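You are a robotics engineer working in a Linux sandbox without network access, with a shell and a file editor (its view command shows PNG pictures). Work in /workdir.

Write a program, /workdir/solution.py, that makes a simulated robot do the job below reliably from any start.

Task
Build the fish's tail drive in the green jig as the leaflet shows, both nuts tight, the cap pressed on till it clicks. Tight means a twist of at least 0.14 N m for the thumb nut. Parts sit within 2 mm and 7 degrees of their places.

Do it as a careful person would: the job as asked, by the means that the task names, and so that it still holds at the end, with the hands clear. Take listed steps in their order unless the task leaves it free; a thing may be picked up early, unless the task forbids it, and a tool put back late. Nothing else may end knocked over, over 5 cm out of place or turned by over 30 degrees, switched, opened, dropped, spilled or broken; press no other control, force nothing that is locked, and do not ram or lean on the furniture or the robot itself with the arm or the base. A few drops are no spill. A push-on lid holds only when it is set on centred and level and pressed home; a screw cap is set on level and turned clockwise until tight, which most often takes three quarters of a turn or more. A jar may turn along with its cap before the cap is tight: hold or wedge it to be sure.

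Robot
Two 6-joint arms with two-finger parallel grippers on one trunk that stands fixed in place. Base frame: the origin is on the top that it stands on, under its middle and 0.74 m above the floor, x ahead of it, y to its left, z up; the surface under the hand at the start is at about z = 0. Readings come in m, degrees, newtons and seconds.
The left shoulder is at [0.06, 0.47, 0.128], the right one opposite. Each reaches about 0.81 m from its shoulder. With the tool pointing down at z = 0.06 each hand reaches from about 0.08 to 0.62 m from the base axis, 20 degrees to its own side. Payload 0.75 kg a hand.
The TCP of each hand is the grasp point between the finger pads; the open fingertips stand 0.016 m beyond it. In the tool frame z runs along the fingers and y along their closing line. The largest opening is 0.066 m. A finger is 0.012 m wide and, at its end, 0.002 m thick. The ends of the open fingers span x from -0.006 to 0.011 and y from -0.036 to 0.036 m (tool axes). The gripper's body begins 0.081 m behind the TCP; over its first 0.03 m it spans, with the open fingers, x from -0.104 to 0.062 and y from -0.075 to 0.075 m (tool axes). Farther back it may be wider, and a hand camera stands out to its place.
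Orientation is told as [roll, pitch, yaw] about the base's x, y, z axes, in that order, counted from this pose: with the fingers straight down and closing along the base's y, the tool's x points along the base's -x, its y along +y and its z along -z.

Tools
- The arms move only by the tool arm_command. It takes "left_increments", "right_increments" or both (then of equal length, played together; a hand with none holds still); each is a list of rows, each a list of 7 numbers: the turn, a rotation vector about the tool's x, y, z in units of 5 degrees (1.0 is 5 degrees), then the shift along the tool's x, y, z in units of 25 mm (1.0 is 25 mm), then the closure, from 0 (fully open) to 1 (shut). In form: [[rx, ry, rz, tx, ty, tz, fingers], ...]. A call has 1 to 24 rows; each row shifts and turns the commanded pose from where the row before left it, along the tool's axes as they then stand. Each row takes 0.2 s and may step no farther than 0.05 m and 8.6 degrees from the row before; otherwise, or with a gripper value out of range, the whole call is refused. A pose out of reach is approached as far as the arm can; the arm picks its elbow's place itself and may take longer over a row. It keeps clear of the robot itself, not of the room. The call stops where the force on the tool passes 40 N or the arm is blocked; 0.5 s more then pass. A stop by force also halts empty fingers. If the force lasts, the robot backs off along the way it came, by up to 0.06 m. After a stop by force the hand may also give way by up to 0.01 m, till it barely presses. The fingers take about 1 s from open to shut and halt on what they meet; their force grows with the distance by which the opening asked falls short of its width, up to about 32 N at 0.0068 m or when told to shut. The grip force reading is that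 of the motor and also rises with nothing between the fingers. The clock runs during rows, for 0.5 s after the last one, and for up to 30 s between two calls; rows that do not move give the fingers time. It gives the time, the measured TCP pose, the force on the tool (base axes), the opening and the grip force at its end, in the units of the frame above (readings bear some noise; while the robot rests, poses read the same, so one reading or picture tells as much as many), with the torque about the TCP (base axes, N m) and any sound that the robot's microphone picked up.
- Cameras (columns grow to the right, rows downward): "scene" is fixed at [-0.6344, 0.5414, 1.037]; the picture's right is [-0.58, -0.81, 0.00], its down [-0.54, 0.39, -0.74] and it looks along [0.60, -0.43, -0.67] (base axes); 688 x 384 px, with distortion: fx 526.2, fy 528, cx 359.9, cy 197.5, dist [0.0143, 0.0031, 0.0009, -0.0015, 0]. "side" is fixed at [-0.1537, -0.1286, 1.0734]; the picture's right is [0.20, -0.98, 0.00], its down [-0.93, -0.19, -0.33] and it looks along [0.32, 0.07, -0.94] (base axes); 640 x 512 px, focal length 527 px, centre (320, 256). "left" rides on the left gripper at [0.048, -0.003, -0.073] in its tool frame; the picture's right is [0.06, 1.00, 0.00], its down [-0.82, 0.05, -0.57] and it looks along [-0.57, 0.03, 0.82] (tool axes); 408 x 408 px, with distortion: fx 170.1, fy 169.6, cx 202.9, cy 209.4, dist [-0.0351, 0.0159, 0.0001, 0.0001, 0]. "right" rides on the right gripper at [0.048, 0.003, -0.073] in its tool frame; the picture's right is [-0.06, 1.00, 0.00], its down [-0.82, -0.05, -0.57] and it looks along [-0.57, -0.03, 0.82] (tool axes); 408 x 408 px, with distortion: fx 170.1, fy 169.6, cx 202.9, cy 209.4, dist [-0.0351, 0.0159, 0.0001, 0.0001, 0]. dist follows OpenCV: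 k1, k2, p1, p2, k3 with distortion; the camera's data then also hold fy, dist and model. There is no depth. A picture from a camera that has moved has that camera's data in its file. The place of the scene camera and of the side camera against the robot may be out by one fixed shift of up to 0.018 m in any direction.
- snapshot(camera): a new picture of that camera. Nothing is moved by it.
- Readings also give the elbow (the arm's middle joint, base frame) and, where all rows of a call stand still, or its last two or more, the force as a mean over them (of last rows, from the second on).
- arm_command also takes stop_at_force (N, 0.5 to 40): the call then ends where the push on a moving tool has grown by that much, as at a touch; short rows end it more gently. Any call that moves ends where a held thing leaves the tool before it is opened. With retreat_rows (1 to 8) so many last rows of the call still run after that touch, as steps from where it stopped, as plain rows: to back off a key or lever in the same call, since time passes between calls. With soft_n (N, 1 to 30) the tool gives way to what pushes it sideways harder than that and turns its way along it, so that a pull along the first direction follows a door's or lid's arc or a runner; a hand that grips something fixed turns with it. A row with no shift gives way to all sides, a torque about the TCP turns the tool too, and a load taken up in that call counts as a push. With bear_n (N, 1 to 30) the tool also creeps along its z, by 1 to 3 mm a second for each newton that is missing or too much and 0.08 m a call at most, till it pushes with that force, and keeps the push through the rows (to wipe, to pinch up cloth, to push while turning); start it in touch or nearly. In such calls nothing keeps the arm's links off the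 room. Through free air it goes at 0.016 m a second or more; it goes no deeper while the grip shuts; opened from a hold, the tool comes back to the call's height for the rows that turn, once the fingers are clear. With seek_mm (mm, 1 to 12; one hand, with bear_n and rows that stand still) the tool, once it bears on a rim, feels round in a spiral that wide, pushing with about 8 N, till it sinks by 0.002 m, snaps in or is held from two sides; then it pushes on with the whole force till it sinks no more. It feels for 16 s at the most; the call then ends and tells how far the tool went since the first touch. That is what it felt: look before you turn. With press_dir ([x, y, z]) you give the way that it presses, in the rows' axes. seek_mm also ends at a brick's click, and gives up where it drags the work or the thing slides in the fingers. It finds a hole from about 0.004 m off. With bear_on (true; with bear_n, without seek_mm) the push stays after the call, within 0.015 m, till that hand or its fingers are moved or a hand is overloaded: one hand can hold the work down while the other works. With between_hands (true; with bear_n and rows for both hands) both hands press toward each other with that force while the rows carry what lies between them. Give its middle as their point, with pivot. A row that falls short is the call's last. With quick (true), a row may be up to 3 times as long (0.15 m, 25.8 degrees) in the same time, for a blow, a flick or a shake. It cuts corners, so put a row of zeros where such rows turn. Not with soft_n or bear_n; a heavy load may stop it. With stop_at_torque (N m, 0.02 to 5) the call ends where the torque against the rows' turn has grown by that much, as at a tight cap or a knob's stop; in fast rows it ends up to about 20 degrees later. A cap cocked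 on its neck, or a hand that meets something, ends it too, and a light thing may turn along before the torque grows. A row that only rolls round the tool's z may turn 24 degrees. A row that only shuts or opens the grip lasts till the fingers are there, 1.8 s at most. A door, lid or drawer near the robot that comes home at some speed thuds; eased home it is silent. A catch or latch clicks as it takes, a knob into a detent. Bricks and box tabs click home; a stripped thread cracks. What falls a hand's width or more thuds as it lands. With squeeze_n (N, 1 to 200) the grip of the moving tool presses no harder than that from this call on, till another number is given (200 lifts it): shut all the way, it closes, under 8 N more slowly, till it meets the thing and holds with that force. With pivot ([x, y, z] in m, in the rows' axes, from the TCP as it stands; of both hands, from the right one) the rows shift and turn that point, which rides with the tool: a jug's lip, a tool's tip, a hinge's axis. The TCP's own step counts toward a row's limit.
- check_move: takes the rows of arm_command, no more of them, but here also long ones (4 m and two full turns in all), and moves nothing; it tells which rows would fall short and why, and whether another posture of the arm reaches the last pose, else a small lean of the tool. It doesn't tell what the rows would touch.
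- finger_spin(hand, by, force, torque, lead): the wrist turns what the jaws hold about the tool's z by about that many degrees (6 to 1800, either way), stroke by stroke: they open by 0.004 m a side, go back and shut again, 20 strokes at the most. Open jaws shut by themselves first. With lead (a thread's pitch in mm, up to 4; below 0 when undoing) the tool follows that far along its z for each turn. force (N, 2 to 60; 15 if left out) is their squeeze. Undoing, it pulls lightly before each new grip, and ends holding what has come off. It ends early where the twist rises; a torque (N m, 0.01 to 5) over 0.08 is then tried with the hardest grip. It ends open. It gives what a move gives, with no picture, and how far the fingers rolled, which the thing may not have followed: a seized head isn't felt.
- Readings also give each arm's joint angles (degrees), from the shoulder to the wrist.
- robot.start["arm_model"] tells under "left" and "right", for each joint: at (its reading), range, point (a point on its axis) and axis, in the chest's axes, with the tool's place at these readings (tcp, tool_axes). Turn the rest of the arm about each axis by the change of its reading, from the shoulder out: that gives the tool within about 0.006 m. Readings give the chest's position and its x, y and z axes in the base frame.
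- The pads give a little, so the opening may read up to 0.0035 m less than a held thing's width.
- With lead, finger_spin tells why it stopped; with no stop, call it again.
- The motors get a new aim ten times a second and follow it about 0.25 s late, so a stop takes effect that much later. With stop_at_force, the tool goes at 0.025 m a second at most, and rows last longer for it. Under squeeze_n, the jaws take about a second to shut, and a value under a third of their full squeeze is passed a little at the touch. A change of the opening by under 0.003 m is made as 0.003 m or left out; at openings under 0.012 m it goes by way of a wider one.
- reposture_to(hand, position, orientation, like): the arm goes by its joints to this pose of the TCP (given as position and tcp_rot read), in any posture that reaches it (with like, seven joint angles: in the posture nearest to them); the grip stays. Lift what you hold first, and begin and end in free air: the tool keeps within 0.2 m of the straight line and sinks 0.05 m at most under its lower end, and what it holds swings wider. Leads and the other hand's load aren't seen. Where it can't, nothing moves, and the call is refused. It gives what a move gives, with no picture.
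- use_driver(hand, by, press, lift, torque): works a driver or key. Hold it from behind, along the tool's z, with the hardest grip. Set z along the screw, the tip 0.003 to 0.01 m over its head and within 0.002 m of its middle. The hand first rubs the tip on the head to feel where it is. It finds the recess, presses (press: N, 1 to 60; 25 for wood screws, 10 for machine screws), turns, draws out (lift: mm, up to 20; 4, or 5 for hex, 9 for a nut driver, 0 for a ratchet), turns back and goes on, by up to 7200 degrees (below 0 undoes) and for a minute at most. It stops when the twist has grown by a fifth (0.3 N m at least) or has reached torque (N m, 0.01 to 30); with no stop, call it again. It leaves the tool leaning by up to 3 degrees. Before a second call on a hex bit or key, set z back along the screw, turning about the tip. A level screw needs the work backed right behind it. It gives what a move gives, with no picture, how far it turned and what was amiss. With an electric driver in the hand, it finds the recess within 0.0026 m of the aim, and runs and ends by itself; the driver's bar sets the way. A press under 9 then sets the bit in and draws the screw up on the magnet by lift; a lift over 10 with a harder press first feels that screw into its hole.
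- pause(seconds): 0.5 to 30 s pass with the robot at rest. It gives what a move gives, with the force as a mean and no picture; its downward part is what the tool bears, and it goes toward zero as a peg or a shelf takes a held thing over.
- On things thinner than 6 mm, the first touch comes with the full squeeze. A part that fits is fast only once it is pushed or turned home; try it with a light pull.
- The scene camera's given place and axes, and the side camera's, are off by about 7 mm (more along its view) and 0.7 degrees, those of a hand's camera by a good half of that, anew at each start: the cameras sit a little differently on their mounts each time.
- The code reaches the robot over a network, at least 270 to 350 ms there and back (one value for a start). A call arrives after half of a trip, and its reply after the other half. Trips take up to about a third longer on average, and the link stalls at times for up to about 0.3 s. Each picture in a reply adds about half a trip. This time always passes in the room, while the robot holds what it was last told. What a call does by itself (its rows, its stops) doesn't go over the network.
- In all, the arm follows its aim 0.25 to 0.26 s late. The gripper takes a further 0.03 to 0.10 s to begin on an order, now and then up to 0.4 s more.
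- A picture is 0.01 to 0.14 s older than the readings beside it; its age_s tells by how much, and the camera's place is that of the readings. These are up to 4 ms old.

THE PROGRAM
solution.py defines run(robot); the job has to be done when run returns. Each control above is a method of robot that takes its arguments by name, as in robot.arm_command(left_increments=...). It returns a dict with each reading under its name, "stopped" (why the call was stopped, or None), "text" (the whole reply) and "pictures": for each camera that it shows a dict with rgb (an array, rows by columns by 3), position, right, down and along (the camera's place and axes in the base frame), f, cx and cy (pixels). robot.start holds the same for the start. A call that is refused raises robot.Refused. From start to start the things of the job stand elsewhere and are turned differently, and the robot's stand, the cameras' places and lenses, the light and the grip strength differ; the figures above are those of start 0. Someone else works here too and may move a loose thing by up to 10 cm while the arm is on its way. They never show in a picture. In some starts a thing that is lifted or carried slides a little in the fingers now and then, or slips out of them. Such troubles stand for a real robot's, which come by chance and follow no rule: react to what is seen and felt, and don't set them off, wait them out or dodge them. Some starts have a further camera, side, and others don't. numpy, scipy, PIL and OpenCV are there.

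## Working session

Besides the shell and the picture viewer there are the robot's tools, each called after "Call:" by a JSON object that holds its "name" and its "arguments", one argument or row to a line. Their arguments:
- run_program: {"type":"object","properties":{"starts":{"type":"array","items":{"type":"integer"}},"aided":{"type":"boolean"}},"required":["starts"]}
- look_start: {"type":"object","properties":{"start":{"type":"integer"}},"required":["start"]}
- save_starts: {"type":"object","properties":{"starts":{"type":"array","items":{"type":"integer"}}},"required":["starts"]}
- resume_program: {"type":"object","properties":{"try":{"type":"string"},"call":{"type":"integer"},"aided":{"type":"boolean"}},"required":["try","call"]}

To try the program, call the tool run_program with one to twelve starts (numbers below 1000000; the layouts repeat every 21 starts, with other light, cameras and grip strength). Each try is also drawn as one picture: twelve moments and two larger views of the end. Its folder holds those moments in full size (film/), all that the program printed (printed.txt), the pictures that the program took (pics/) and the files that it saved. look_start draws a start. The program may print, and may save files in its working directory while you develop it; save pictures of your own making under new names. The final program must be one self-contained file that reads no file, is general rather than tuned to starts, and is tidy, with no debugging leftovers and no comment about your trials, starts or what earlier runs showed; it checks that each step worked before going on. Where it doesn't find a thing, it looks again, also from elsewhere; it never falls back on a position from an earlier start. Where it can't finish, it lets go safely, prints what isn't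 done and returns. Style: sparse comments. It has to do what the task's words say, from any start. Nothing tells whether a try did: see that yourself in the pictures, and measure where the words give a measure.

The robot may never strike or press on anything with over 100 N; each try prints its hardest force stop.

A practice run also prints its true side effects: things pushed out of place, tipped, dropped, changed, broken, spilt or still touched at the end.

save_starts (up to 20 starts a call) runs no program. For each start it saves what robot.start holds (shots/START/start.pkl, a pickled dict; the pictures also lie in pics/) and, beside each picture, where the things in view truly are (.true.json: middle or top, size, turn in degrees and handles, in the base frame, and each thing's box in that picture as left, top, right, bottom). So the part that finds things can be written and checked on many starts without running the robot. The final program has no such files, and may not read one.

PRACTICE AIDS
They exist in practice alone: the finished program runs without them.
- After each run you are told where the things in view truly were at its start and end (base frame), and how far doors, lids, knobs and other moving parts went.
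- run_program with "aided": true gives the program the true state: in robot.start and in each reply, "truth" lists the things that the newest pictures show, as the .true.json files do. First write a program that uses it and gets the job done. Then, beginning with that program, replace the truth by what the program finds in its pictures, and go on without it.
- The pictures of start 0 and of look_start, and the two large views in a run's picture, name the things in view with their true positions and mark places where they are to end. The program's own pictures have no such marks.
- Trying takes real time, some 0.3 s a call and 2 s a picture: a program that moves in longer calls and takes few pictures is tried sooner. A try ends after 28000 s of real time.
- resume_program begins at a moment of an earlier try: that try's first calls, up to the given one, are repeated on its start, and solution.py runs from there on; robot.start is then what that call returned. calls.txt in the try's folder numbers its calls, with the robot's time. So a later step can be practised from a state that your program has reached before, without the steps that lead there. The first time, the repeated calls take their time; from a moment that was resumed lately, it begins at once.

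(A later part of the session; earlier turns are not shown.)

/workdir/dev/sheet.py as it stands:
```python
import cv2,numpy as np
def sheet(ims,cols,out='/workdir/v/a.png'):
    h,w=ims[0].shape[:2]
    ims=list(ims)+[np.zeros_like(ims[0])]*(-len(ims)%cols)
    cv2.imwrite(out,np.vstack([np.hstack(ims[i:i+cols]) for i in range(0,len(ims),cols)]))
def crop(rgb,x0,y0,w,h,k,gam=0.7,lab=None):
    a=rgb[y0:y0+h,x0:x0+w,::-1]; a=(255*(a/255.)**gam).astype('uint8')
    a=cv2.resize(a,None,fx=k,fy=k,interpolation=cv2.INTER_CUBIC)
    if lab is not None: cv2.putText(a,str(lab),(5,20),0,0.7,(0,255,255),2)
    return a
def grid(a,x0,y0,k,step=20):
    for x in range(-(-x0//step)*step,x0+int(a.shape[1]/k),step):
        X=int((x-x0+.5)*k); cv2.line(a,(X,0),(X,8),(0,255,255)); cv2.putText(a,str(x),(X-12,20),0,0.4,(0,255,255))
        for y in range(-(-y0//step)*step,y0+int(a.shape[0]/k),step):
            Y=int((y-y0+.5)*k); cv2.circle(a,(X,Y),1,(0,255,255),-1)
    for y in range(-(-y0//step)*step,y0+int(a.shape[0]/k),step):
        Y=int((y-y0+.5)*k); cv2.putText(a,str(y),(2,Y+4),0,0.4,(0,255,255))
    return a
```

Call:
{"name": "run_program", "arguments": {
  "starts": [168,170,173,176,177,180,184,185],
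  "aided": true
}}

```text
start 168: the program ran to its end; ended at 1677 s after 735 calls; force stops 0; side effects: none; picture: runs/055_start168/film.png
truly, at the start (base frame, m): drive chassis middle [0.263, 0.366, 0.024], turned 28.0 degrees; drive motor middle [0.198, 0.101, 0.008], turned 156.0 degrees; crown gear middle [0.142, 0.118, 0.008], turned 126.0 degrees; middle gear middle [0.042, 0.198, 0.008], turned -156.0 degrees; sector gear middle [0.249, 0.045, 0.017], turned 57.0 degrees; gear bridge middle [0.101, -0.248, 0.015], turned -75.0 degrees; fin arm middle [0.222, -0.462, 0.011], turned 128.0 degrees; tail fin middle [0.297, -0.343, 0.095], turned 1.0 degrees; thumb nut middle [0.2, -0.234, 0.008], turned 122.0 degrees; thumb nut middle [0.275, -0.065, 0.008], turned 89.0 degrees; shaft cap middle [0.207, -0.402, 0.007], turned -83.0 degrees; leaflet middle [0.459, -0.049, 0.133], turned -81.0 degrees; fin stand middle [0.297, -0.343, 0.012], turned -89.0 degrees; bridge rest middle [0.102, -0.251, 0.006], turned -75.0 degrees
truly, at the end (base frame, m): drive chassis middle [0.166, -0.049, 0.034], turned -90.0 degrees; drive motor middle [0.166, -0.009, 0.022], turned -90.0 degrees; crown gear middle [0.166, -0.037, 0.022], turned 95.0 degrees; middle gear middle [0.166, -0.057, 0.03], turned -161.0 degrees; sector gear middle [0.165, -0.082, 0.046], turned -89.0 degrees; gear bridge middle [0.165, -0.049, 0.042], turned -90.0 degrees; fin arm middle [0.166, -0.084, 0.058], turned -90.0 degrees; tail fin middle [0.166, -0.083, 0.137], turned -89.0 degrees; thumb nut middle [0.166, 0.022, 0.053], turned 126.0 degrees; thumb nut middle [0.166, -0.12, 0.053], turned 104.0 degrees; shaft cap middle [0.165, -0.084, 0.062],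 turned -173.0 degrees; fin stand middle [0.297, -0.343, 0.012], turned -89.0 degrees; bridge rest middle [0.102, -0.251, 0.006], turned -75.0 degrees
finished

start 170: the program ran to its end; ended at 1677 s after 763 calls; force stops 0; side effects: none; picture: runs/055_start170/film.png
truly, at the start (base frame, m): drive chassis middle [0.292, 0.372, 0.024], turned 19.0 degrees; drive motor middle [0.196, 0.179, 0.008], turned -72.0 degrees; crown gear middle [0.038, 0.09, 0.008], turned -39.0 degrees; middle gear middle [0.113, 0.172, 0.008], turned 141.0 degrees; sector gear middle [0.263, -0.14, 0.017], turned 98.0 degrees; gear bridge middle [0.002, -0.216, 0.015], turned -78.0 degrees; fin arm middle [0.264, 0.017, 0.011], turned -3.0 degrees; tail fin middle [0.148, -0.242, 0.095], turned 18.0 degrees; thumb nut middle [0.094, -0.007, 0.008], turned -92.0 degrees; thumb nut middle [0.268, -0.073, 0.008], turned 16.0 degrees; shaft cap middle [0.066, -0.342, 0.007], turned 153.0 degrees; leaflet middle [0.427, -0.016, 0.133], turned -86.0 degrees; fin stand middle [0.148, -0.242, 0.012], turned -72.0 degrees; bridge rest middle [0.002, -0.218, 0.006], turned -78.0 degrees
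truly, at the end (base frame, m): drive chassis middle [0.165, -0.05, 0.034], turned -90.0 degrees; drive motor middle [0.166, -0.009, 0.022], turned -90.0 degrees; crown gear middle [0.165, -0.038, 0.022], turned -148.0 degrees; middle gear middle [0.165, -0.058, 0.03], turned 157.0 degrees; sector gear middle [0.165, -0.082, 0.046], turned -86.0 degrees; gear bridge middle [0.164, -0.05, 0.042], turned -91.0 degrees; fin arm middle [0.165, -0.084, 0.058], turned -86.0 degrees; tail fin middle [0.165, -0.084, 0.137], turned -86.0 degrees; thumb nut middle [0.164, -0.121, 0.053], turned -20.0 degrees; thumb nut middle [0.165, 0.021, 0.053], turned 23.0 degrees; shaft cap middle [0.165, -0.084, 0.062], turned 113.0 degrees; fin stand middle [0.115, -0.264, 0.012], turned -71.0 degrees; bridge rest middle [0.002, -0.218, 0.006], turned -78.0 degrees
the right arm stopped: right hand out of reach, approached as far as the arm can; trying again
finished

start 173: the program ran to its end; ended at 1485 s after 673 calls; force stops 0; side effects: none; picture: runs/055_start173/film.png
truly, at the start (base frame, m): drive chassis middle [0.252, 0.068, 0.024], turned -77.0 degrees; drive motor middle [0.21, 0.411, 0.008], turned -108.0 degrees; crown gear middle [0.234, 0.186, 0.008], turned 100.0 degrees; middle gear middle [0.108, 0.345, 0.008], turned -16.0 degrees; sector gear middle [0.343, 0.296, 0.017], turned -140.0 degrees; gear bridge middle [0.055, -0.138, 0.015], turned -84.0 degrees; fin arm middle [0.073, -0.287, 0.011], turned 19.0 degrees; tail fin middle [0.251, -0.203, 0.095], turned -8.0 degrees; thumb nut middle [0.174, -0.24, 0.008], turned -8.0 degrees; thumb nut middle [0.252, -0.055, 0.008], turned -40.0 degrees; shaft cap middle [0.12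, -0.297, 0.007], turned -65.0 degrees; leaflet middle [0.416, 0.017, 0.133], turned -90.0 degrees; fin stand middle [0.251, -0.203, 0.012], turned -98.0 degrees; bridge rest middle [0.055, -0.141, 0.006], turned -84.0 degrees
truly, at the end (base frame, m): drive chassis middle [0.165, 0.05, 0.034], turned -90.0 degrees; drive motor middle [0.166, 0.091, 0.022], turned -90.0 degrees; crown gear middle [0.165, 0.062, 0.022], turned 82.0 degrees; middle gear middle [0.165, 0.042, 0.03], turned -46.0 degrees; sector gear middle [0.165, 0.017, 0.046], turned -89.0 degrees; gear bridge middle [0.165, 0.049, 0.042], turned -91.0 degrees; fin arm middle [0.165, 0.015, 0.058], turned -88.0 degrees; tail fin middle [0.165, 0.015, 0.137], turned -88.0 degrees; thumb nut middle [0.164, -0.021, 0.053], turned -86.0 degrees; thumb nut middle [0.165, 0.121, 0.053], turned -74.0 degrees; shaft cap middle [0.165, 0.015, 0.062], turned -65.0 degrees; fin stand middle [0.251, -0.203, 0.012], turned -98.0 degrees
finished

start 176: the program did not end by itself; ended at 236 s after 75 calls; force stops 0; side effects: td chassis is still touched; picture: runs/055_start176/film.png
truly, at the start (base frame, m): drive chassis middle [0.214, -0.387, 0.024], turned -107.0 degrees; drive motor middle [0.295, -0.153, 0.008], turned -59.0 degrees; crown gear middle [0.064, -0.237, 0.008], turned 69.0 degrees; middle gear middle [0.252, -0.217, 0.008], turned 158.0 degrees; sector gear middle [0.119, -0.336, 0.017], turned 146.0 degrees; gear bridge middle [0.263, 0.184, 0.015], turned 60.0 degrees; fin arm middle [0.03, -0.135, 0.011], turned 54.0 degrees; tail fin middle [-0.03, 0.267, 0.095], turned 167.0 degrees; thumb nut middle [0.074, 0.086, 0.008], turned -179.0 degrees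; thumb nut middle [-0.046, 0.14, 0.008], turned 26.0 degrees; shaft cap middle [0.023, 0.122, 0.007], turned -164.0 degrees; bridge rest middle [0.264, 0.186, 0.006], turned 60.0 degrees
truly, at the end (base frame, m): drive chassis middle [0.135, -0.048, 0.037], turned 90.0 degrees; drive motor middle [0.295, -0.153, 0.008], turned -59.0 degrees; crown gear middle [0.064, -0.237, 0.008], turned 69.0 degrees; middle gear middle [0.252, -0.217, 0.008], turned 158.0 degrees; sector gear middle [0.119, -0.336, 0.017], turned 146.0 degrees; gear bridge middle [0.263, 0.184, 0.015], turned 60.0 degrees; fin arm middle [0.03, -0.135, 0.011], turned 54.0 degrees; tail fin middle [-0.03, 0.267, 0.095], turned 167.0 degrees; thumb nut middle [0.074, 0.086, 0.008], turned -179.0 degrees; thumb nut middle [-0.046, 0.14, 0.008], turned 26.0 degrees; shaft cap middle [0.023, 0.122, 0.007], turned -164.0 degrees; bridge rest middle [0.264, 0.186, 0.006], turned 60.0 degrees; leaflet middle [-0.198, -0.069, 0.133], turned 84.0 degrees; fin stand middle [-0.03, 0.267, 0.012], turned 77.0 degrees

start 177: the program ran to its end; ended at 1663 s after 747 calls; force stops 0; side effects: none; picture: runs/055_start177/film.png
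truly, at the start (base frame, m): drive chassis middle [0.011, 0.259, 0.024], turned 99.0 degrees; drive motor middle [0.173, 0.194, 0.008], turned -137.0 degrees; crown gear middle [0.208, 0.345, 0.008], turned 92.0 degrees; middle gear middle [0.236, 0.418, 0.008], turned 39.0 degrees; sector gear middle [0.264, 0.269, 0.017], turned -104.0 degrees; gear bridge middle [-0.04, -0.185, 0.015], turned -67.0 degrees; fin arm middle [0.232, 0.039, 0.011], turned 142.0 degrees; tail fin middle [0.228, -0.157, 0.095], turned 40.0 degrees; thumb nut middle [0.038, -0.265, 0.008], turned -167.0 degrees; thumb nut middle [0.096, -0.27, 0.008], turned 74.0 degrees; shaft cap middle [0.061, -0.311, 0.007], turned -19.0 degrees; leaflet middle [0.452, 0.016, 0.133], turned -89.0 degrees; fin stand middle [0.228, -0.157, 0.012], turned -50.0 degrees
truly, at the end (base frame, m): drive chassis middle [0.115, 0.05, 0.034], turned -90.0 degrees; drive motor middle [0.116, 0.091, 0.022], turned -90.0 degrees; crown gear middle [0.115, 0.063, 0.022], turned 52.0 degrees; middle gear middle [0.115, 0.043, 0.03], turned -19.0 degrees; sector gear middle [0.115, 0.018, 0.046], turned -87.0 degrees; gear bridge middle [0.114, 0.051, 0.042], turned -90.0 degrees; fin arm middle [0.115, 0.016, 0.058], turned -87.0 degrees; tail fin middle [0.115, 0.016, 0.137], turned -87.0 degrees; thumb nut middle [0.115, -0.021, 0.053], turned -152.0 degrees; thumb nut middle [0.116, 0.121, 0.053], turned -7.0 degrees; shaft cap middle [0.115, 0.016, 0.062], turned -59.0 degrees; fin stand middle [0.255, -0.185, 0.012], turned -50.0 degrees
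finished

start 180: the program ran to its end; ended at 1595 s after 712 calls; force stops 0; side effects: none; picture: runs/055_start180/film.png
truly, at the start (base frame, m): drive chassis middle [0.08, -0.227, 0.024], turned -173.0 degrees; drive motor middle [0.286, -0.296, 0.008], turned 44.0 degrees; crown gear middle [0.24, -0.43, 0.008], turned 78.0 degrees; middle gear middle [0.05, -0.116, 0.008], turned 126.0 degrees; sector gear middle [0.152, -0.319, 0.017], turned 32.0 degrees; gear bridge middle [0.222, 0.156, 0.015], turned 79.0 degrees; fin arm middle [0.105, 0.191, 0.011], turned -16.0 degrees; tail fin middle [0.019, 0.24, 0.095], turned -179.0 degrees; thumb nut middle [0.32, 0.218, 0.008], turned -17.0 degrees; thumb nut middle [0.269, 0.003, 0.008], turned 77.0 degrees; shaft cap middle [0.02, 0.072, 0.007], turned 135.0 degrees; bridge rest middle [0.222, 0.159, 0.006], turned 79.0 degrees; fin stand middle [0.019, 0.24, 0.012], turned 91.0 degrees
truly, at the end (base frame, m): drive chassis middle [0.135, -0.05, 0.034], turned 90.0 degrees; drive motor middle [0.134, -0.091, 0.022], turned 89.0 degrees; crown gear middle [0.135, -0.062, 0.022], turned 132.0 degrees; middle gear middle [0.135, -0.042, 0.03], turned 130.0 degrees; sector gear middle [0.136, -0.017, 0.046], turned 93.0 degrees; gear bridge middle [0.136, -0.049, 0.042], turned 90.0 degrees; fin arm middle [0.135, -0.015, 0.058], turned -87.0 degrees; tail fin middle [0.136, -0.016, 0.137], turned -87.0 degrees; thumb nut middle [0.136, 0.021, 0.053], turned -60.0 degrees; thumb nut middle [0.135, -0.121, 0.053], turned 83.0 degrees; shaft cap middle [0.136, -0.015, 0.062], turned 3.0 degrees; bridge rest middle [0.222, 0.159, 0.006], turned 79.0 degrees; fin stand middle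 [0.019, 0.24, 0.012], turned 91.0 degrees
finished

start 184: the program ran to its end; ended at 701 s after 265 calls; force stops 0; side effects: none; picture: runs/055_start184/film.png
truly, at the start (base frame, m): drive chassis middle [0.107, 0.179, 0.024], turned 157.0 degrees; drive motor middle [0.088, 0.051, 0.008], turned -122.0 degrees; crown gear middle [0.334, -0.053, 0.008], turned 139.0 degrees; middle gear middle [-0.029, 0.167, 0.008], turned -127.0 degrees; sector gear middle [0.233, 0.1, 0.017], turned 1.0 degrees; gear bridge middle [0.079, -0.266, 0.015], turned -89.0 degrees; fin arm middle [0.261, -0.079, 0.011], turned 17.0 degrees; tail fin middle [0.21, -0.301, 0.095], turned 2.0 degrees; thumb nut middle [0.36, -0.169, 0.008], turned -78.0 degrees; thumb nut middle [0.126, -0.359, 0.008], turned -55.0 degrees; shaft cap middle [0.138, -0.227, 0.007], turned 122.0 degrees; leaflet middle [0.499, 0.044, 0.133], turned -87.0 degrees; fin stand middle [0.21, -0.301, 0.012], turned -88.0 degrees; bridge rest middle [0.079, -0.268, 0.006], turned -89.0 degrees
truly, at the end (base frame, m): drive chassis middle [0.164, -0.049, 0.034], turned -90.0 degrees; drive motor middle [0.165, -0.008, 0.022], turned -90.0 degrees; crown gear middle [0.165, -0.037, 0.022], turned 154.0 degrees; middle gear middle [0.164, -0.057, 0.03], turned -98.0 degrees; sector gear middle [0.164, -0.082, 0.046], turned -89.0 degrees; gear bridge middle [0.164, -0.049, 0.042], turned -90.0 degrees; fin arm middle [0.261, -0.079, 0.011], turned 17.0 degrees; tail fin middle [0.21, -0.301, 0.095], turned 2.0 degrees; thumb nut middle [0.36, -0.169, 0.008], turned -78.0 degrees; thumb nut middle [0.126, -0.359, 0.008], turned -55.0 degrees; shaft cap middle [0.138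, -0.227, 0.007], turned 122.0 degrees; bridge rest middle [0.079, -0.268, 0.006], turned -89.0 degrees; fin stand middle [0.21, -0.301, 0.012], turned -88.0 degrees; leaflet middle [0.499, 0.044, 0.133], turned -87.0 degrees
no hand can take the nut 1 where it lies; trying again
no hand can take the nut 1 where it lies; trying again
no hand can take the nut 1 where it lies; trying again
no hand can take the nut 1 where it lies; trying again
no hand can take the nut 1 where it lies; trying again
no hand can take the nut 1 where it lies; trying again
FAILED at install nut 1 Trouble('the nut 1 could not be put in')

start 185: the program ran to its end; ended at 1283 s after 583 calls; force stops 0; side effects: none; picture: runs/055_start185/film.png
truly, at the start (base frame, m): drive chassis middle [0.155, 0.216, 0.024], turned -81.0 degrees; drive motor middle [0.229, 0.084, 0.008], turned 77.0 degrees; crown gear middle [0.405, 0.19, 0.008], turned -82.0 degrees; middle gear middle [-0.007, 0.154, 0.008], turned 70.0 degrees; sector gear middle [0.292, 0.129, 0.017], turned 52.0 degrees; gear bridge middle [0.024, -0.17, 0.015], turned -66.0 degrees; fin arm middle [0.187, -0.34, 0.011], turned 170.0 degrees; tail fin middle [0.277, -0.372, 0.095], turned 14.0 degrees; thumb nut middle [0.304, -0.184, 0.008], turned 93.0 degrees; thumb nut middle [0.095, -0.308, 0.008], turned 18.0 degrees; shaft cap middle [0.23, -0.149, 0.007], turned -81.0 degrees; leaflet middle [0.475, -0.096, 0.133], turned -93.0 degrees; fin stand middle [0.277, -0.372, 0.012], turned -76.0 degrees; bridge rest middle [0.025, -0.172, 0.006], turned -66.0 degrees
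truly, at the end (base frame, m): drive chassis middle [0.165, -0.05, 0.034], turned -90.0 degrees; drive motor middle [0.166, -0.008, 0.022], turned -91.0 degrees; crown gear middle [0.165, -0.037, 0.022], turned -51.0 degrees; middle gear middle [0.165, -0.057, 0.03], turned 91.0 degrees; sector gear middle [0.165, -0.082, 0.046], turned -88.0 degrees; gear bridge middle [0.165, -0.05, 0.042], turned -91.0 degrees; fin arm middle [0.187, -0.34, 0.011], turned 170.0 degrees; tail fin middle [0.277, -0.372, 0.095], turned 14.0 degrees; thumb nut middle [0.166, 0.021, 0.053], turned 109.0 degrees; thumb nut middle [0.164, -0.121, 0.053], turned -4.0 degrees; shaft cap middle [0.23, -0.149, 0.007], turned -81.0 degrees; bridge rest middle [0.025, -0.172, 0.006], turned -66.0 degrees; fin stand middle [0.277, -0.372, 0.012], turned -76.0 degrees; leaflet middle [0.475, -0.096, 0.133], turned -93.0 degrees
no hand can take the arm where it lies; trying again
no hand can take the arm where it lies; trying again
no hand can take the arm where it lies; trying again
no hand can take the arm where it lies; trying again
no hand can take the arm where it lies; trying again
no hand can take the arm where it lies; trying again
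FAILED at install arm Trouble('the arm could not be put in')
```

```bash
cd /workdir; dmesg 2>/dev/null | tail -5 | cut -c1-250; tail -6 runs/055_start176/trace.txt | cut -c1-200; tail -2 runs/055_start176/calls.txt; ls runs/055_start176/pics | tail -3; for k in 168 170 173 177 180 184 185; do echo "## $k $(grep '====' runs/055_start$k/trace.txt | tail -1)"; grep -v "roll" runs/055_start$k/trace.txt | grep "SLID\|MOVED\|NOT\|EASE\|HUNT\|SHUT\|REACH\|PRINT\|ROOM\| gap [0-9.]*$\|!!" | grep -v "stopped at\|torque" | cut -c1-130 | uniq -f1 | head -24; done
```

```text
[69]    offset [0.7 8.6] xy [ 0.4 -0.5] F [ 0.8  3.2 -1. ]
[71]    offset [0.6 9.3] xy [-0.4  0.3] F [-0.5 -3.  -2.8]
[73]  works chassis pic 24 shares [0.47 0.79] tool [-0.3 -0.2  0.2 -0.2  0.1  0. ] first [-1.  -0.  -1.7 -0.1 -1.2  0.2  3. ] off [-0.  -0.6  6.1 -0.2 -1.7  0.1]
[73]    offset [0.7 8.3] xy [ 0.5 -0. ] F [-0.5 -5.8  9.4]
[73]    WIGGLE
[75]  works chassis pic 25 shares [0.47 0.78] tool [-0.3 -0.3  0.2 -0.3  0.1  0. ] first [ 0.2 -0.1 -0.2 -0.3 -1.5 -0.1  2.1] off [ 1.4 -0.4  6.1 -0.3 -1.5 -0. ]
74 235.2 s arm_command
75 235.6 s snapshot
096_right.png
099_right.json
099_right.png
## 168 [703] ==== install fin t=1586 cpu 268 mem 586
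[82]    SLID 27 [-1.1  0.3  2.2  0.2 -1.4  0.3]
[84]    NOT ENTERED
[226]    !!  stopped in row 3 (left hand): it sank and bears again, or is held from two sides; the commanded pose is now the measu
[369]    ?? MOVED nut [165.  21.  59.] [165.  21.  55.] tilt 0
[513]    ?? MOVED nut [ 165. -122.   59.] [ 166. -120.   56.] tilt 0
[593]    ?? MOVED nut [ 166. -120.   56.] [ 164. -121.   53.] tilt 1
[697]    !! snap 
## 170 [729] ==== install fin t=1586 cpu 259 mem 576
[339]    ?? MOVED nut [165.  21.  59.] [166.  21.  55.] tilt 1
[437]    ?? MOVED stand [ 148. -242.   12.] [ 115. -262.   12.] tilt 0
[440]  ROOM [ 107.7 -264.3   12.3] yaw 108.0 tilt 0.0
[526]    ?? MOVED nut [ 164. -122.   59.] [ 166. -122.   56.] tilt 1
[611]    ?? MOVED nut [ 166. -122.   56.] [ 165. -120.   53.] tilt 0
[675] PRINT the right arm stopped: right hand out of reach, approached as far as the arm can; trying again
[723]    !! snap 
## 173 [643] ==== install fin t=1405 cpu 243 mem 614
[108]    !!  stopped in row 3 (left hand): it sank and bears again, or is held from two sides; the commanded pose is now the measu
[327]    ?? MOVED nut [166. 121.  59.] [166. 120.  55.] tilt 1
[472]    ?? MOVED nut [164. -21.  59.] [166. -20.  56.] tilt 0
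[556]    ?? MOVED nut [166. -20.  56.] [165. -22.  53.] tilt 0
[637]    !! snap 
## 177 [709] ==== install fin t=1553 cpu 240 mem 526
[112]    !!  stopped in row 3 (left hand): it sank and bears again, or is held from two sides; the commanded pose is now the measu
[278]    ?? MOVED chassis [115.  50.  34.] [115.  55.  45.] tilt 9
[278]    ?? MOVED motor [114.  90.  22.] [114.  93.  27.] tilt 9
[278]    ?? MOVED crown [114.  62.  22.] [114.  65.  32.] tilt 9
[278]    ?? MOVED middle [114.  43.  30.] [114.  47.  42.] tilt 9
[278]    ?? MOVED sector [114.  18.  46.] [114.  25.  62.] tilt 9
[278]    ?? MOVED bridge [114.  51.  42.] [114.  57.  53.] tilt 9
[279]    ?? MOVED sector [114.  25.  62.] [114.  23.  59.] tilt 7
[281]    ?? MOVED chassis [115.  55.  45.] [114.  51.  34.] tilt 0
[281]    ?? MOVED motor [114.  93.  27.] [114.  91.  22.] tilt 0
[281]    ?? MOVED crown [114.  65.  32.] [114.  63.  22.] tilt 0
[281]    ?? MOVED middle [114.  47.  42.] [114.  43.  30.] tilt 0
[281]    ?? MOVED sector [114.  23.  59.] [114.  18.  46.] tilt 0
[281]    ?? MOVED bridge [114.  57.  53.] [114.  51.  42.] tilt 0
[327]    ?? MOVED nut [114. 122.  59.] [114. 121.  55.] tilt 0
[425]    ?? MOVED stand [ 228. -157.   12.] [ 255. -185.   12.] tilt 0
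[428]  ROOM [ 256.  -187.    12.2] yaw 130.4 tilt 0.0
[526]    ?? MOVED nut [115. -20.  59.] [115. -20.  55.] tilt 0
[702]    !! snap 
## 180 [670] ==== install fin t=1479 cpu 231 mem 539
[323]    ?? MOVED nut [ 136. -120.   59.] [ 135. -122.   56.] tilt 1
[432]    SLID 77 [3.  0.3 4.7 0.1 1.8 0.4]
[495]    ?? MOVED nut [136.  21.  59.] [135.  21.  55.] tilt 0
[664]    !! snap 
## 184 [265] ==== install nut 1 t=700 cpu 209 mem 589
[265] PRINT no hand can take the nut 1 where it lies; trying again
## 185 [583] ==== install arm t=1282 cpu 226 mem 619
[332]    ?? MOVED nut [165.  21.  59.] [166.  20.  55.] tilt 0
[489]    ?? MOVED nut [ 164. -121.   59.] [ 165. -121.   55.] tilt 0
[583] PRINT no hand can take the arm where it lies; trying again
```

```bash
cd /workdir; wc -l src/*.py; ls; ls dev; cat solution.py; cat dev/lib.py; cat dev/trace.py
```

```text
    85 src/a_geom.py
   107 src/b_mesh.py
   196 src/c_parts.py
   246 src/d_fit.py
   136 src/e_search.py
    81 src/f_chain.py
   211 src/g_arm.py
   193 src/h_sight.py
   144 src/i_space.py
   109 src/j_survey.py
   147 src/k_find.py
   115 src/l_plan.py
   234 src/m_pick.py
   219 src/n_build.py
   149 src/o_fasten.py
  2372 total
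dev
pics
runs
shots
solution.py
src
start0
tab.py
v
__pycache__
an1.py
an2.py
an3.py
an4.py
an5.py
an6.py
an7.py
b1.py
b2.py
b3.py
bundle.py
c1.py
c2.py
cache_004.pkl
cache_007.pkl
cache_008_start1.pkl
cache_011_start25.pkl
cache_011_start4.pkl
cache_011_start46.pkl
cal_011_start25.pkl
cal_011_start4.pkl
cal_011_start46.pkl
crops.py
data.py
data2.py
dims.pkl
driver.py
exp1.py
f2.py
f3.py
f_chassis.py
f_jig.py
f_small.py
fin_fit.pkl
fin_pose.pkl
finger.pkl
finger2.pkl
g1.py
g_arm_old.py
harness.py
k1.py
k2.py
k3.py
kin.py
lib.py
models0.py
mos.py
mounts.pkl
new_arm.pkl
new_chassis.pkl
new_crown.pkl
new_middle.pkl
new_motor.pkl
new_nut.pkl
new_sector.pkl
off.py
ov.py
p1.py
p2.py
p3.py
p4.py
p5.py
p6.py
p7.py
parts0.py
plot.py
s035.py
shape.py
sheet.py
src_052
sv.py
t1.py
t10.py
t11.py
t12.py
t13.py
t14.py
t2.py
t3.py
t4.py
t5.py
t6.py
t7.py
t8.py
t9.py
t_find1.py
t_find2.py
t_find3.py
t_plan.py
trace.py
v1.py
v2.py
v3.py
x0.py
exec(open('/workdir/dev/trace.py').read())
def run(robot):
    job=Fitter(Spy(robot))
    guarded(job,job.build)
import glob,pickle,sys,time,inspect
sys.path.insert(0,'/workdir/dev')
from sheet import *
for _f in sorted(glob.glob('/workdir/src/*.py')): exec(compile(open(_f).read(),_f,'exec'))
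np.set_printoptions(precision=2,suppress=True,linewidth=200)
def snaps(run): return [l for l in pickle.load(open(sorted(glob.glob('/workdir/runs/%s*/log.pkl'%run))[0],'rb'))['log'] if l['tag']=='snap']
def truth_pose(l,name,near=None):
    c=[t for t in l['truth'] if t['name']==name]
    if near is not None: c.sort(key=lambda t:norm(np.array(t['centre'][:2])-near))
    t=c[0]; return flat(t['centre'][0],t['centre'][1],t['foot_top_z'][0],t['yaw']*DEG)
def overlay(view,bodies,window,k=4,gam=0.6,lab=None,alpha=0.6):
    x0,y0,w,h=window
    a=crop(view.rgb.clip(0,255),x0,y0,w,h,k,gam,lab)
    quads=np.concatenate([apply(T,m.faces) for m,T in bodies])
    idx,_=raster(view,quads,window,k)
    labs=np.r_[0,np.concatenate([1+1000*i+np.argmax(m.shading>0.999,1) for i,(m,T) in enumerate(bodies)])][idx]
    e=np.zeros(idx.shape,bool); e[:,:-1]|=labs[:,:-1]!=labs[:,1:]; e[:-1]|=labs[:-1]!=labs[1:]
    a[e]=(a[e]*(1-alpha)+alpha*np.array([0,255,255])).astype('uint8')
    return a
# tracing wrappers for the build layer
exec(open('/workdir/dev/harness.py').read())
import functools,traceback,resource
TR=open('trace.txt','w')
def P(*a): print('[%d]'%CALLS[0],*a,file=TR,flush=True)
def truth_of(job,name,near):
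    c=[t for t in (job.rig.robot.truth or []) if TRUE.get(t['name'],[0])[0]==kind(name)]
    if not c: return ''
    t=min(c,key=lambda t:norm(np.array(t['centre'][:2])-near[:2,3]))
    return 'TRUTH %s yaw %.0f tilt %.0f z %s'%(np.array(t['centre'][:2])*1e3,t['yaw']+TRUE[t['name']][1],t['tilt'],np.array(t['foot_top_z'])*1e3)
def pz(T): return '%s yaw %.1f tilt %.1f'%((T[:3,3]*1e3).round(1),yaw_of(T)/DEG,tilt_of(T)/DEG)
def r1(v): return np.round(v,1)
def hook(cls,name,after=None,before=None):
    f=getattr(cls,name)
    def g(self,*a,**k):
        b=before(self,*a,**k) if before else None
        r=f(self,*a,**k)
        if after: after(self,r,b,*a,**k)
        return r
    setattr(cls,name,g)
def _loose(job,s,b,arm,name,reach):
    if s: draw(s); P(' loose',name,'pic',s.view.n,'share %.2f'%s.share(),'moved',r1(untwist(inv(b)@job.things[name])*U),pz(job.things[name]),truth_of(job,name,b))
    else: P(' loose',name,'NOT SEEN pic',len(LOG)-1,truth_of(job,name,b))
hook(Picker,'sight_loose',_loose,lambda job,arm,name,reach:job.things[name])
hook(Planner,'plan',lambda job,r,b,name:P('plan',name,'cost %.1f'%r[0],r[1] and r[1].hand,'yaw %.0f lean %.0f'%(r[2]/DEG,r[3]/DEG)))
def _pick(job,arm,b,name):
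    s=HELD[0]; draw(s); P(' held',name,'pic',s.view.n,'share %.2f'%s.share(),'change',r1(s.x[7:14]*np.r_[U,1e3]),'gap %.1f'%(arm.gap*1e3),truth_of(job,name,arm.tool)); HELD[0]=None
hook(Picker,'pick',_pick)
HELD=[None]
def _slid(job,r,b,s):
    if len(s.bodies)==1: HELD[0]=s
    if r is not None: P('   SLID',s.view.n,r1(untwist(shift(-PAD,0,.004-TIP)@r@inv(s.placed(0))@shift(PAD,0,TIP-.004))*U))
hook(Picker,'slid',_slid)
def _works(job,r,b,view,bodies,name):
    arm=view.arm; s,seat=r
    if not bodies[0].held: return
    draw(s); P(' works',name,'pic',s.view.n,'shares',np.array([s.share(k) for k in range(len(s.bodies))]),'tool',r1(s.x[:6]*U),'first',r1(s.x[7:14]*np.r_[U,1e3]),'off',r1(untwist(inv(seat)@arm.tool@s.placed(0))*U))
hook(Builder,'sight_works',_works)
def _seated(job,r,b,view,name):
    s,off=r; draw(s); P(' seated',name,'pic',view.n,'shares',np.array([s.share(k) for k in range(len(s.bodies))]),'tool',r1(s.x[:6]*U),'off',r1(untwist(off)*U),truth_of(job,name,job.seat(name)))
hook(Builder,'sight_seated',_seated)
LAST=[None]
def _offset(job,r,b,arm,seat):
    if LAST[0]!=CALLS[0]: P('   offset',r1(np.array(r)*1e3),'xy',r1(((arm.tool@arm.load[1])[:2,3]-seat[:2,3])*1e3),'F',arm.force)
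    LAST[0]=CALLS[0]
hook(Builder,'offset',_offset)
hook(Builder,'wiggle',None,lambda job,*a:P('   WIGGLE'))
hook(Builder,'offer',lambda job,r,b,*a:r is None and P('   NOT ENTERED'),lambda job,arm,yaw,nudge:P('  OFFER',nudge[:2]*1e3))
hook(Builder,'lower',lambda job,r,b,*a:r or P('   NOT LOWERED'))
hook(Builder,'ease_down',None,lambda job,*a:P('  EASE DOWN'))
hook(Picker,'put_back',None,lambda job,*a:P('  PUT BACK'))
hook(Picker,'make_room',lambda job,r,b,spot:P(' ROOM',pz(job.things['fin'])))
hook(Picker,'shut',lambda job,r,b,arm,name,grip:r or P('  SHUT FAILED'))
hook(Picker,'holds',lambda job,r,b,arm:r or P('  gap %.1f'%(arm.gap*1e3)))
hook(Arm,'reaches',lambda arm,r,b,goal:r or P('  NO REACH'))
hook(Arm,'feel',lambda arm,r,b,**k:P('   SEEK',(arm.rig.reply['stopped'] or '')[:90]))
hook(Arm,'roll',lambda arm,r,b,angle,step,**k:P('   roll %.0f ->%.1f twist %.2f'%(angle/DEG,arm.q[5]*arm.chain.clockwise/DEG,arm.twist),'' if r else arm.rig.reply['stopped'][:60]) if angle>13*DEG or abs(arm.twist)>.075 else None)
hook(Builder,'inspect',lambda job,r,b,arm,name,rise=0:P(' CHECK',name,r,truth_of(job,name,job.seat(name))))
hook(Picker,'hunt',lambda job,r,b,arm,name:P(' HUNTED',name,pz(job.things[name]),truth_of(job,name,job.things[name])),lambda job,arm,name:P(' HUNT',name))
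def _note(tag):
    def f(job,name=''): NOTE[0]=tag+' '+name; P('====',NOTE[0],'t=%.0f'%job.rig.robot.time,'cpu %.0f'%time.process_time(),'mem %.0f'%(resource.getrusage(0).ru_maxrss/1e3))
    return f
hook(Builder,'install',lambda job,r,b,name:save_state(job,name.replace(' ','')),_note('install'))
hook(Fitter,'tighten',lambda job,r,b,name:save_state(job,'tight'+name[-1]),_note('tighten'))
hook(Fitter,'press_cap',lambda job,r,b:save_state(job,'pressed'),_note('press'))
hook(Finder,'take_stock',lambda job,r,b:(save_state(job,'stock'),P('missing',[n for n in LOOSE if n not in job.things])))
_call=Rig.call; KNOWN={}
def call(self,control,**k):
    r=_call(self,control,**k)
    if r.get('heard') or r['stopped']: P('   !!',r.get('heard') or '',(r['stopped'] or '')[:200])
    held=[kind(a.load[0]) for a in self.arms if a.load]
    for t in r.get('truth') or []:
        n=TRUE.get(t['name'],[t['name']])[0]; c=np.array(t['centre']); old=KNOWN.setdefault(n,[])
        if n in held: KNOWN[n]=[]; continue
        if len(old)>=1+(n=='nut') and min(norm(c-o) for o in old)>.0035:
            k=int(np.argmin([norm(c-o) for o in old])); P('   ?? MOVED',n,old[k]*1e3,c*1e3,'tilt',t['tilt']); old[k]=c
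        elif all(norm(c-o)>.0035 for o in old): old.append(c)
    return r
Rig.call=call
_print=print
def print(*a,**k):
    _print(*a,**k)
    if 'file' not in k: P('PRINT',*a)
def guarded(job,f):
    try: f()
    except BaseException as e:
        P('END',traceback.format_exc()); _print('FAILED at',NOTE[0],repr(e)[:200])
    else: P('END ok'); _print('finished')
    finally: dump(job)
```

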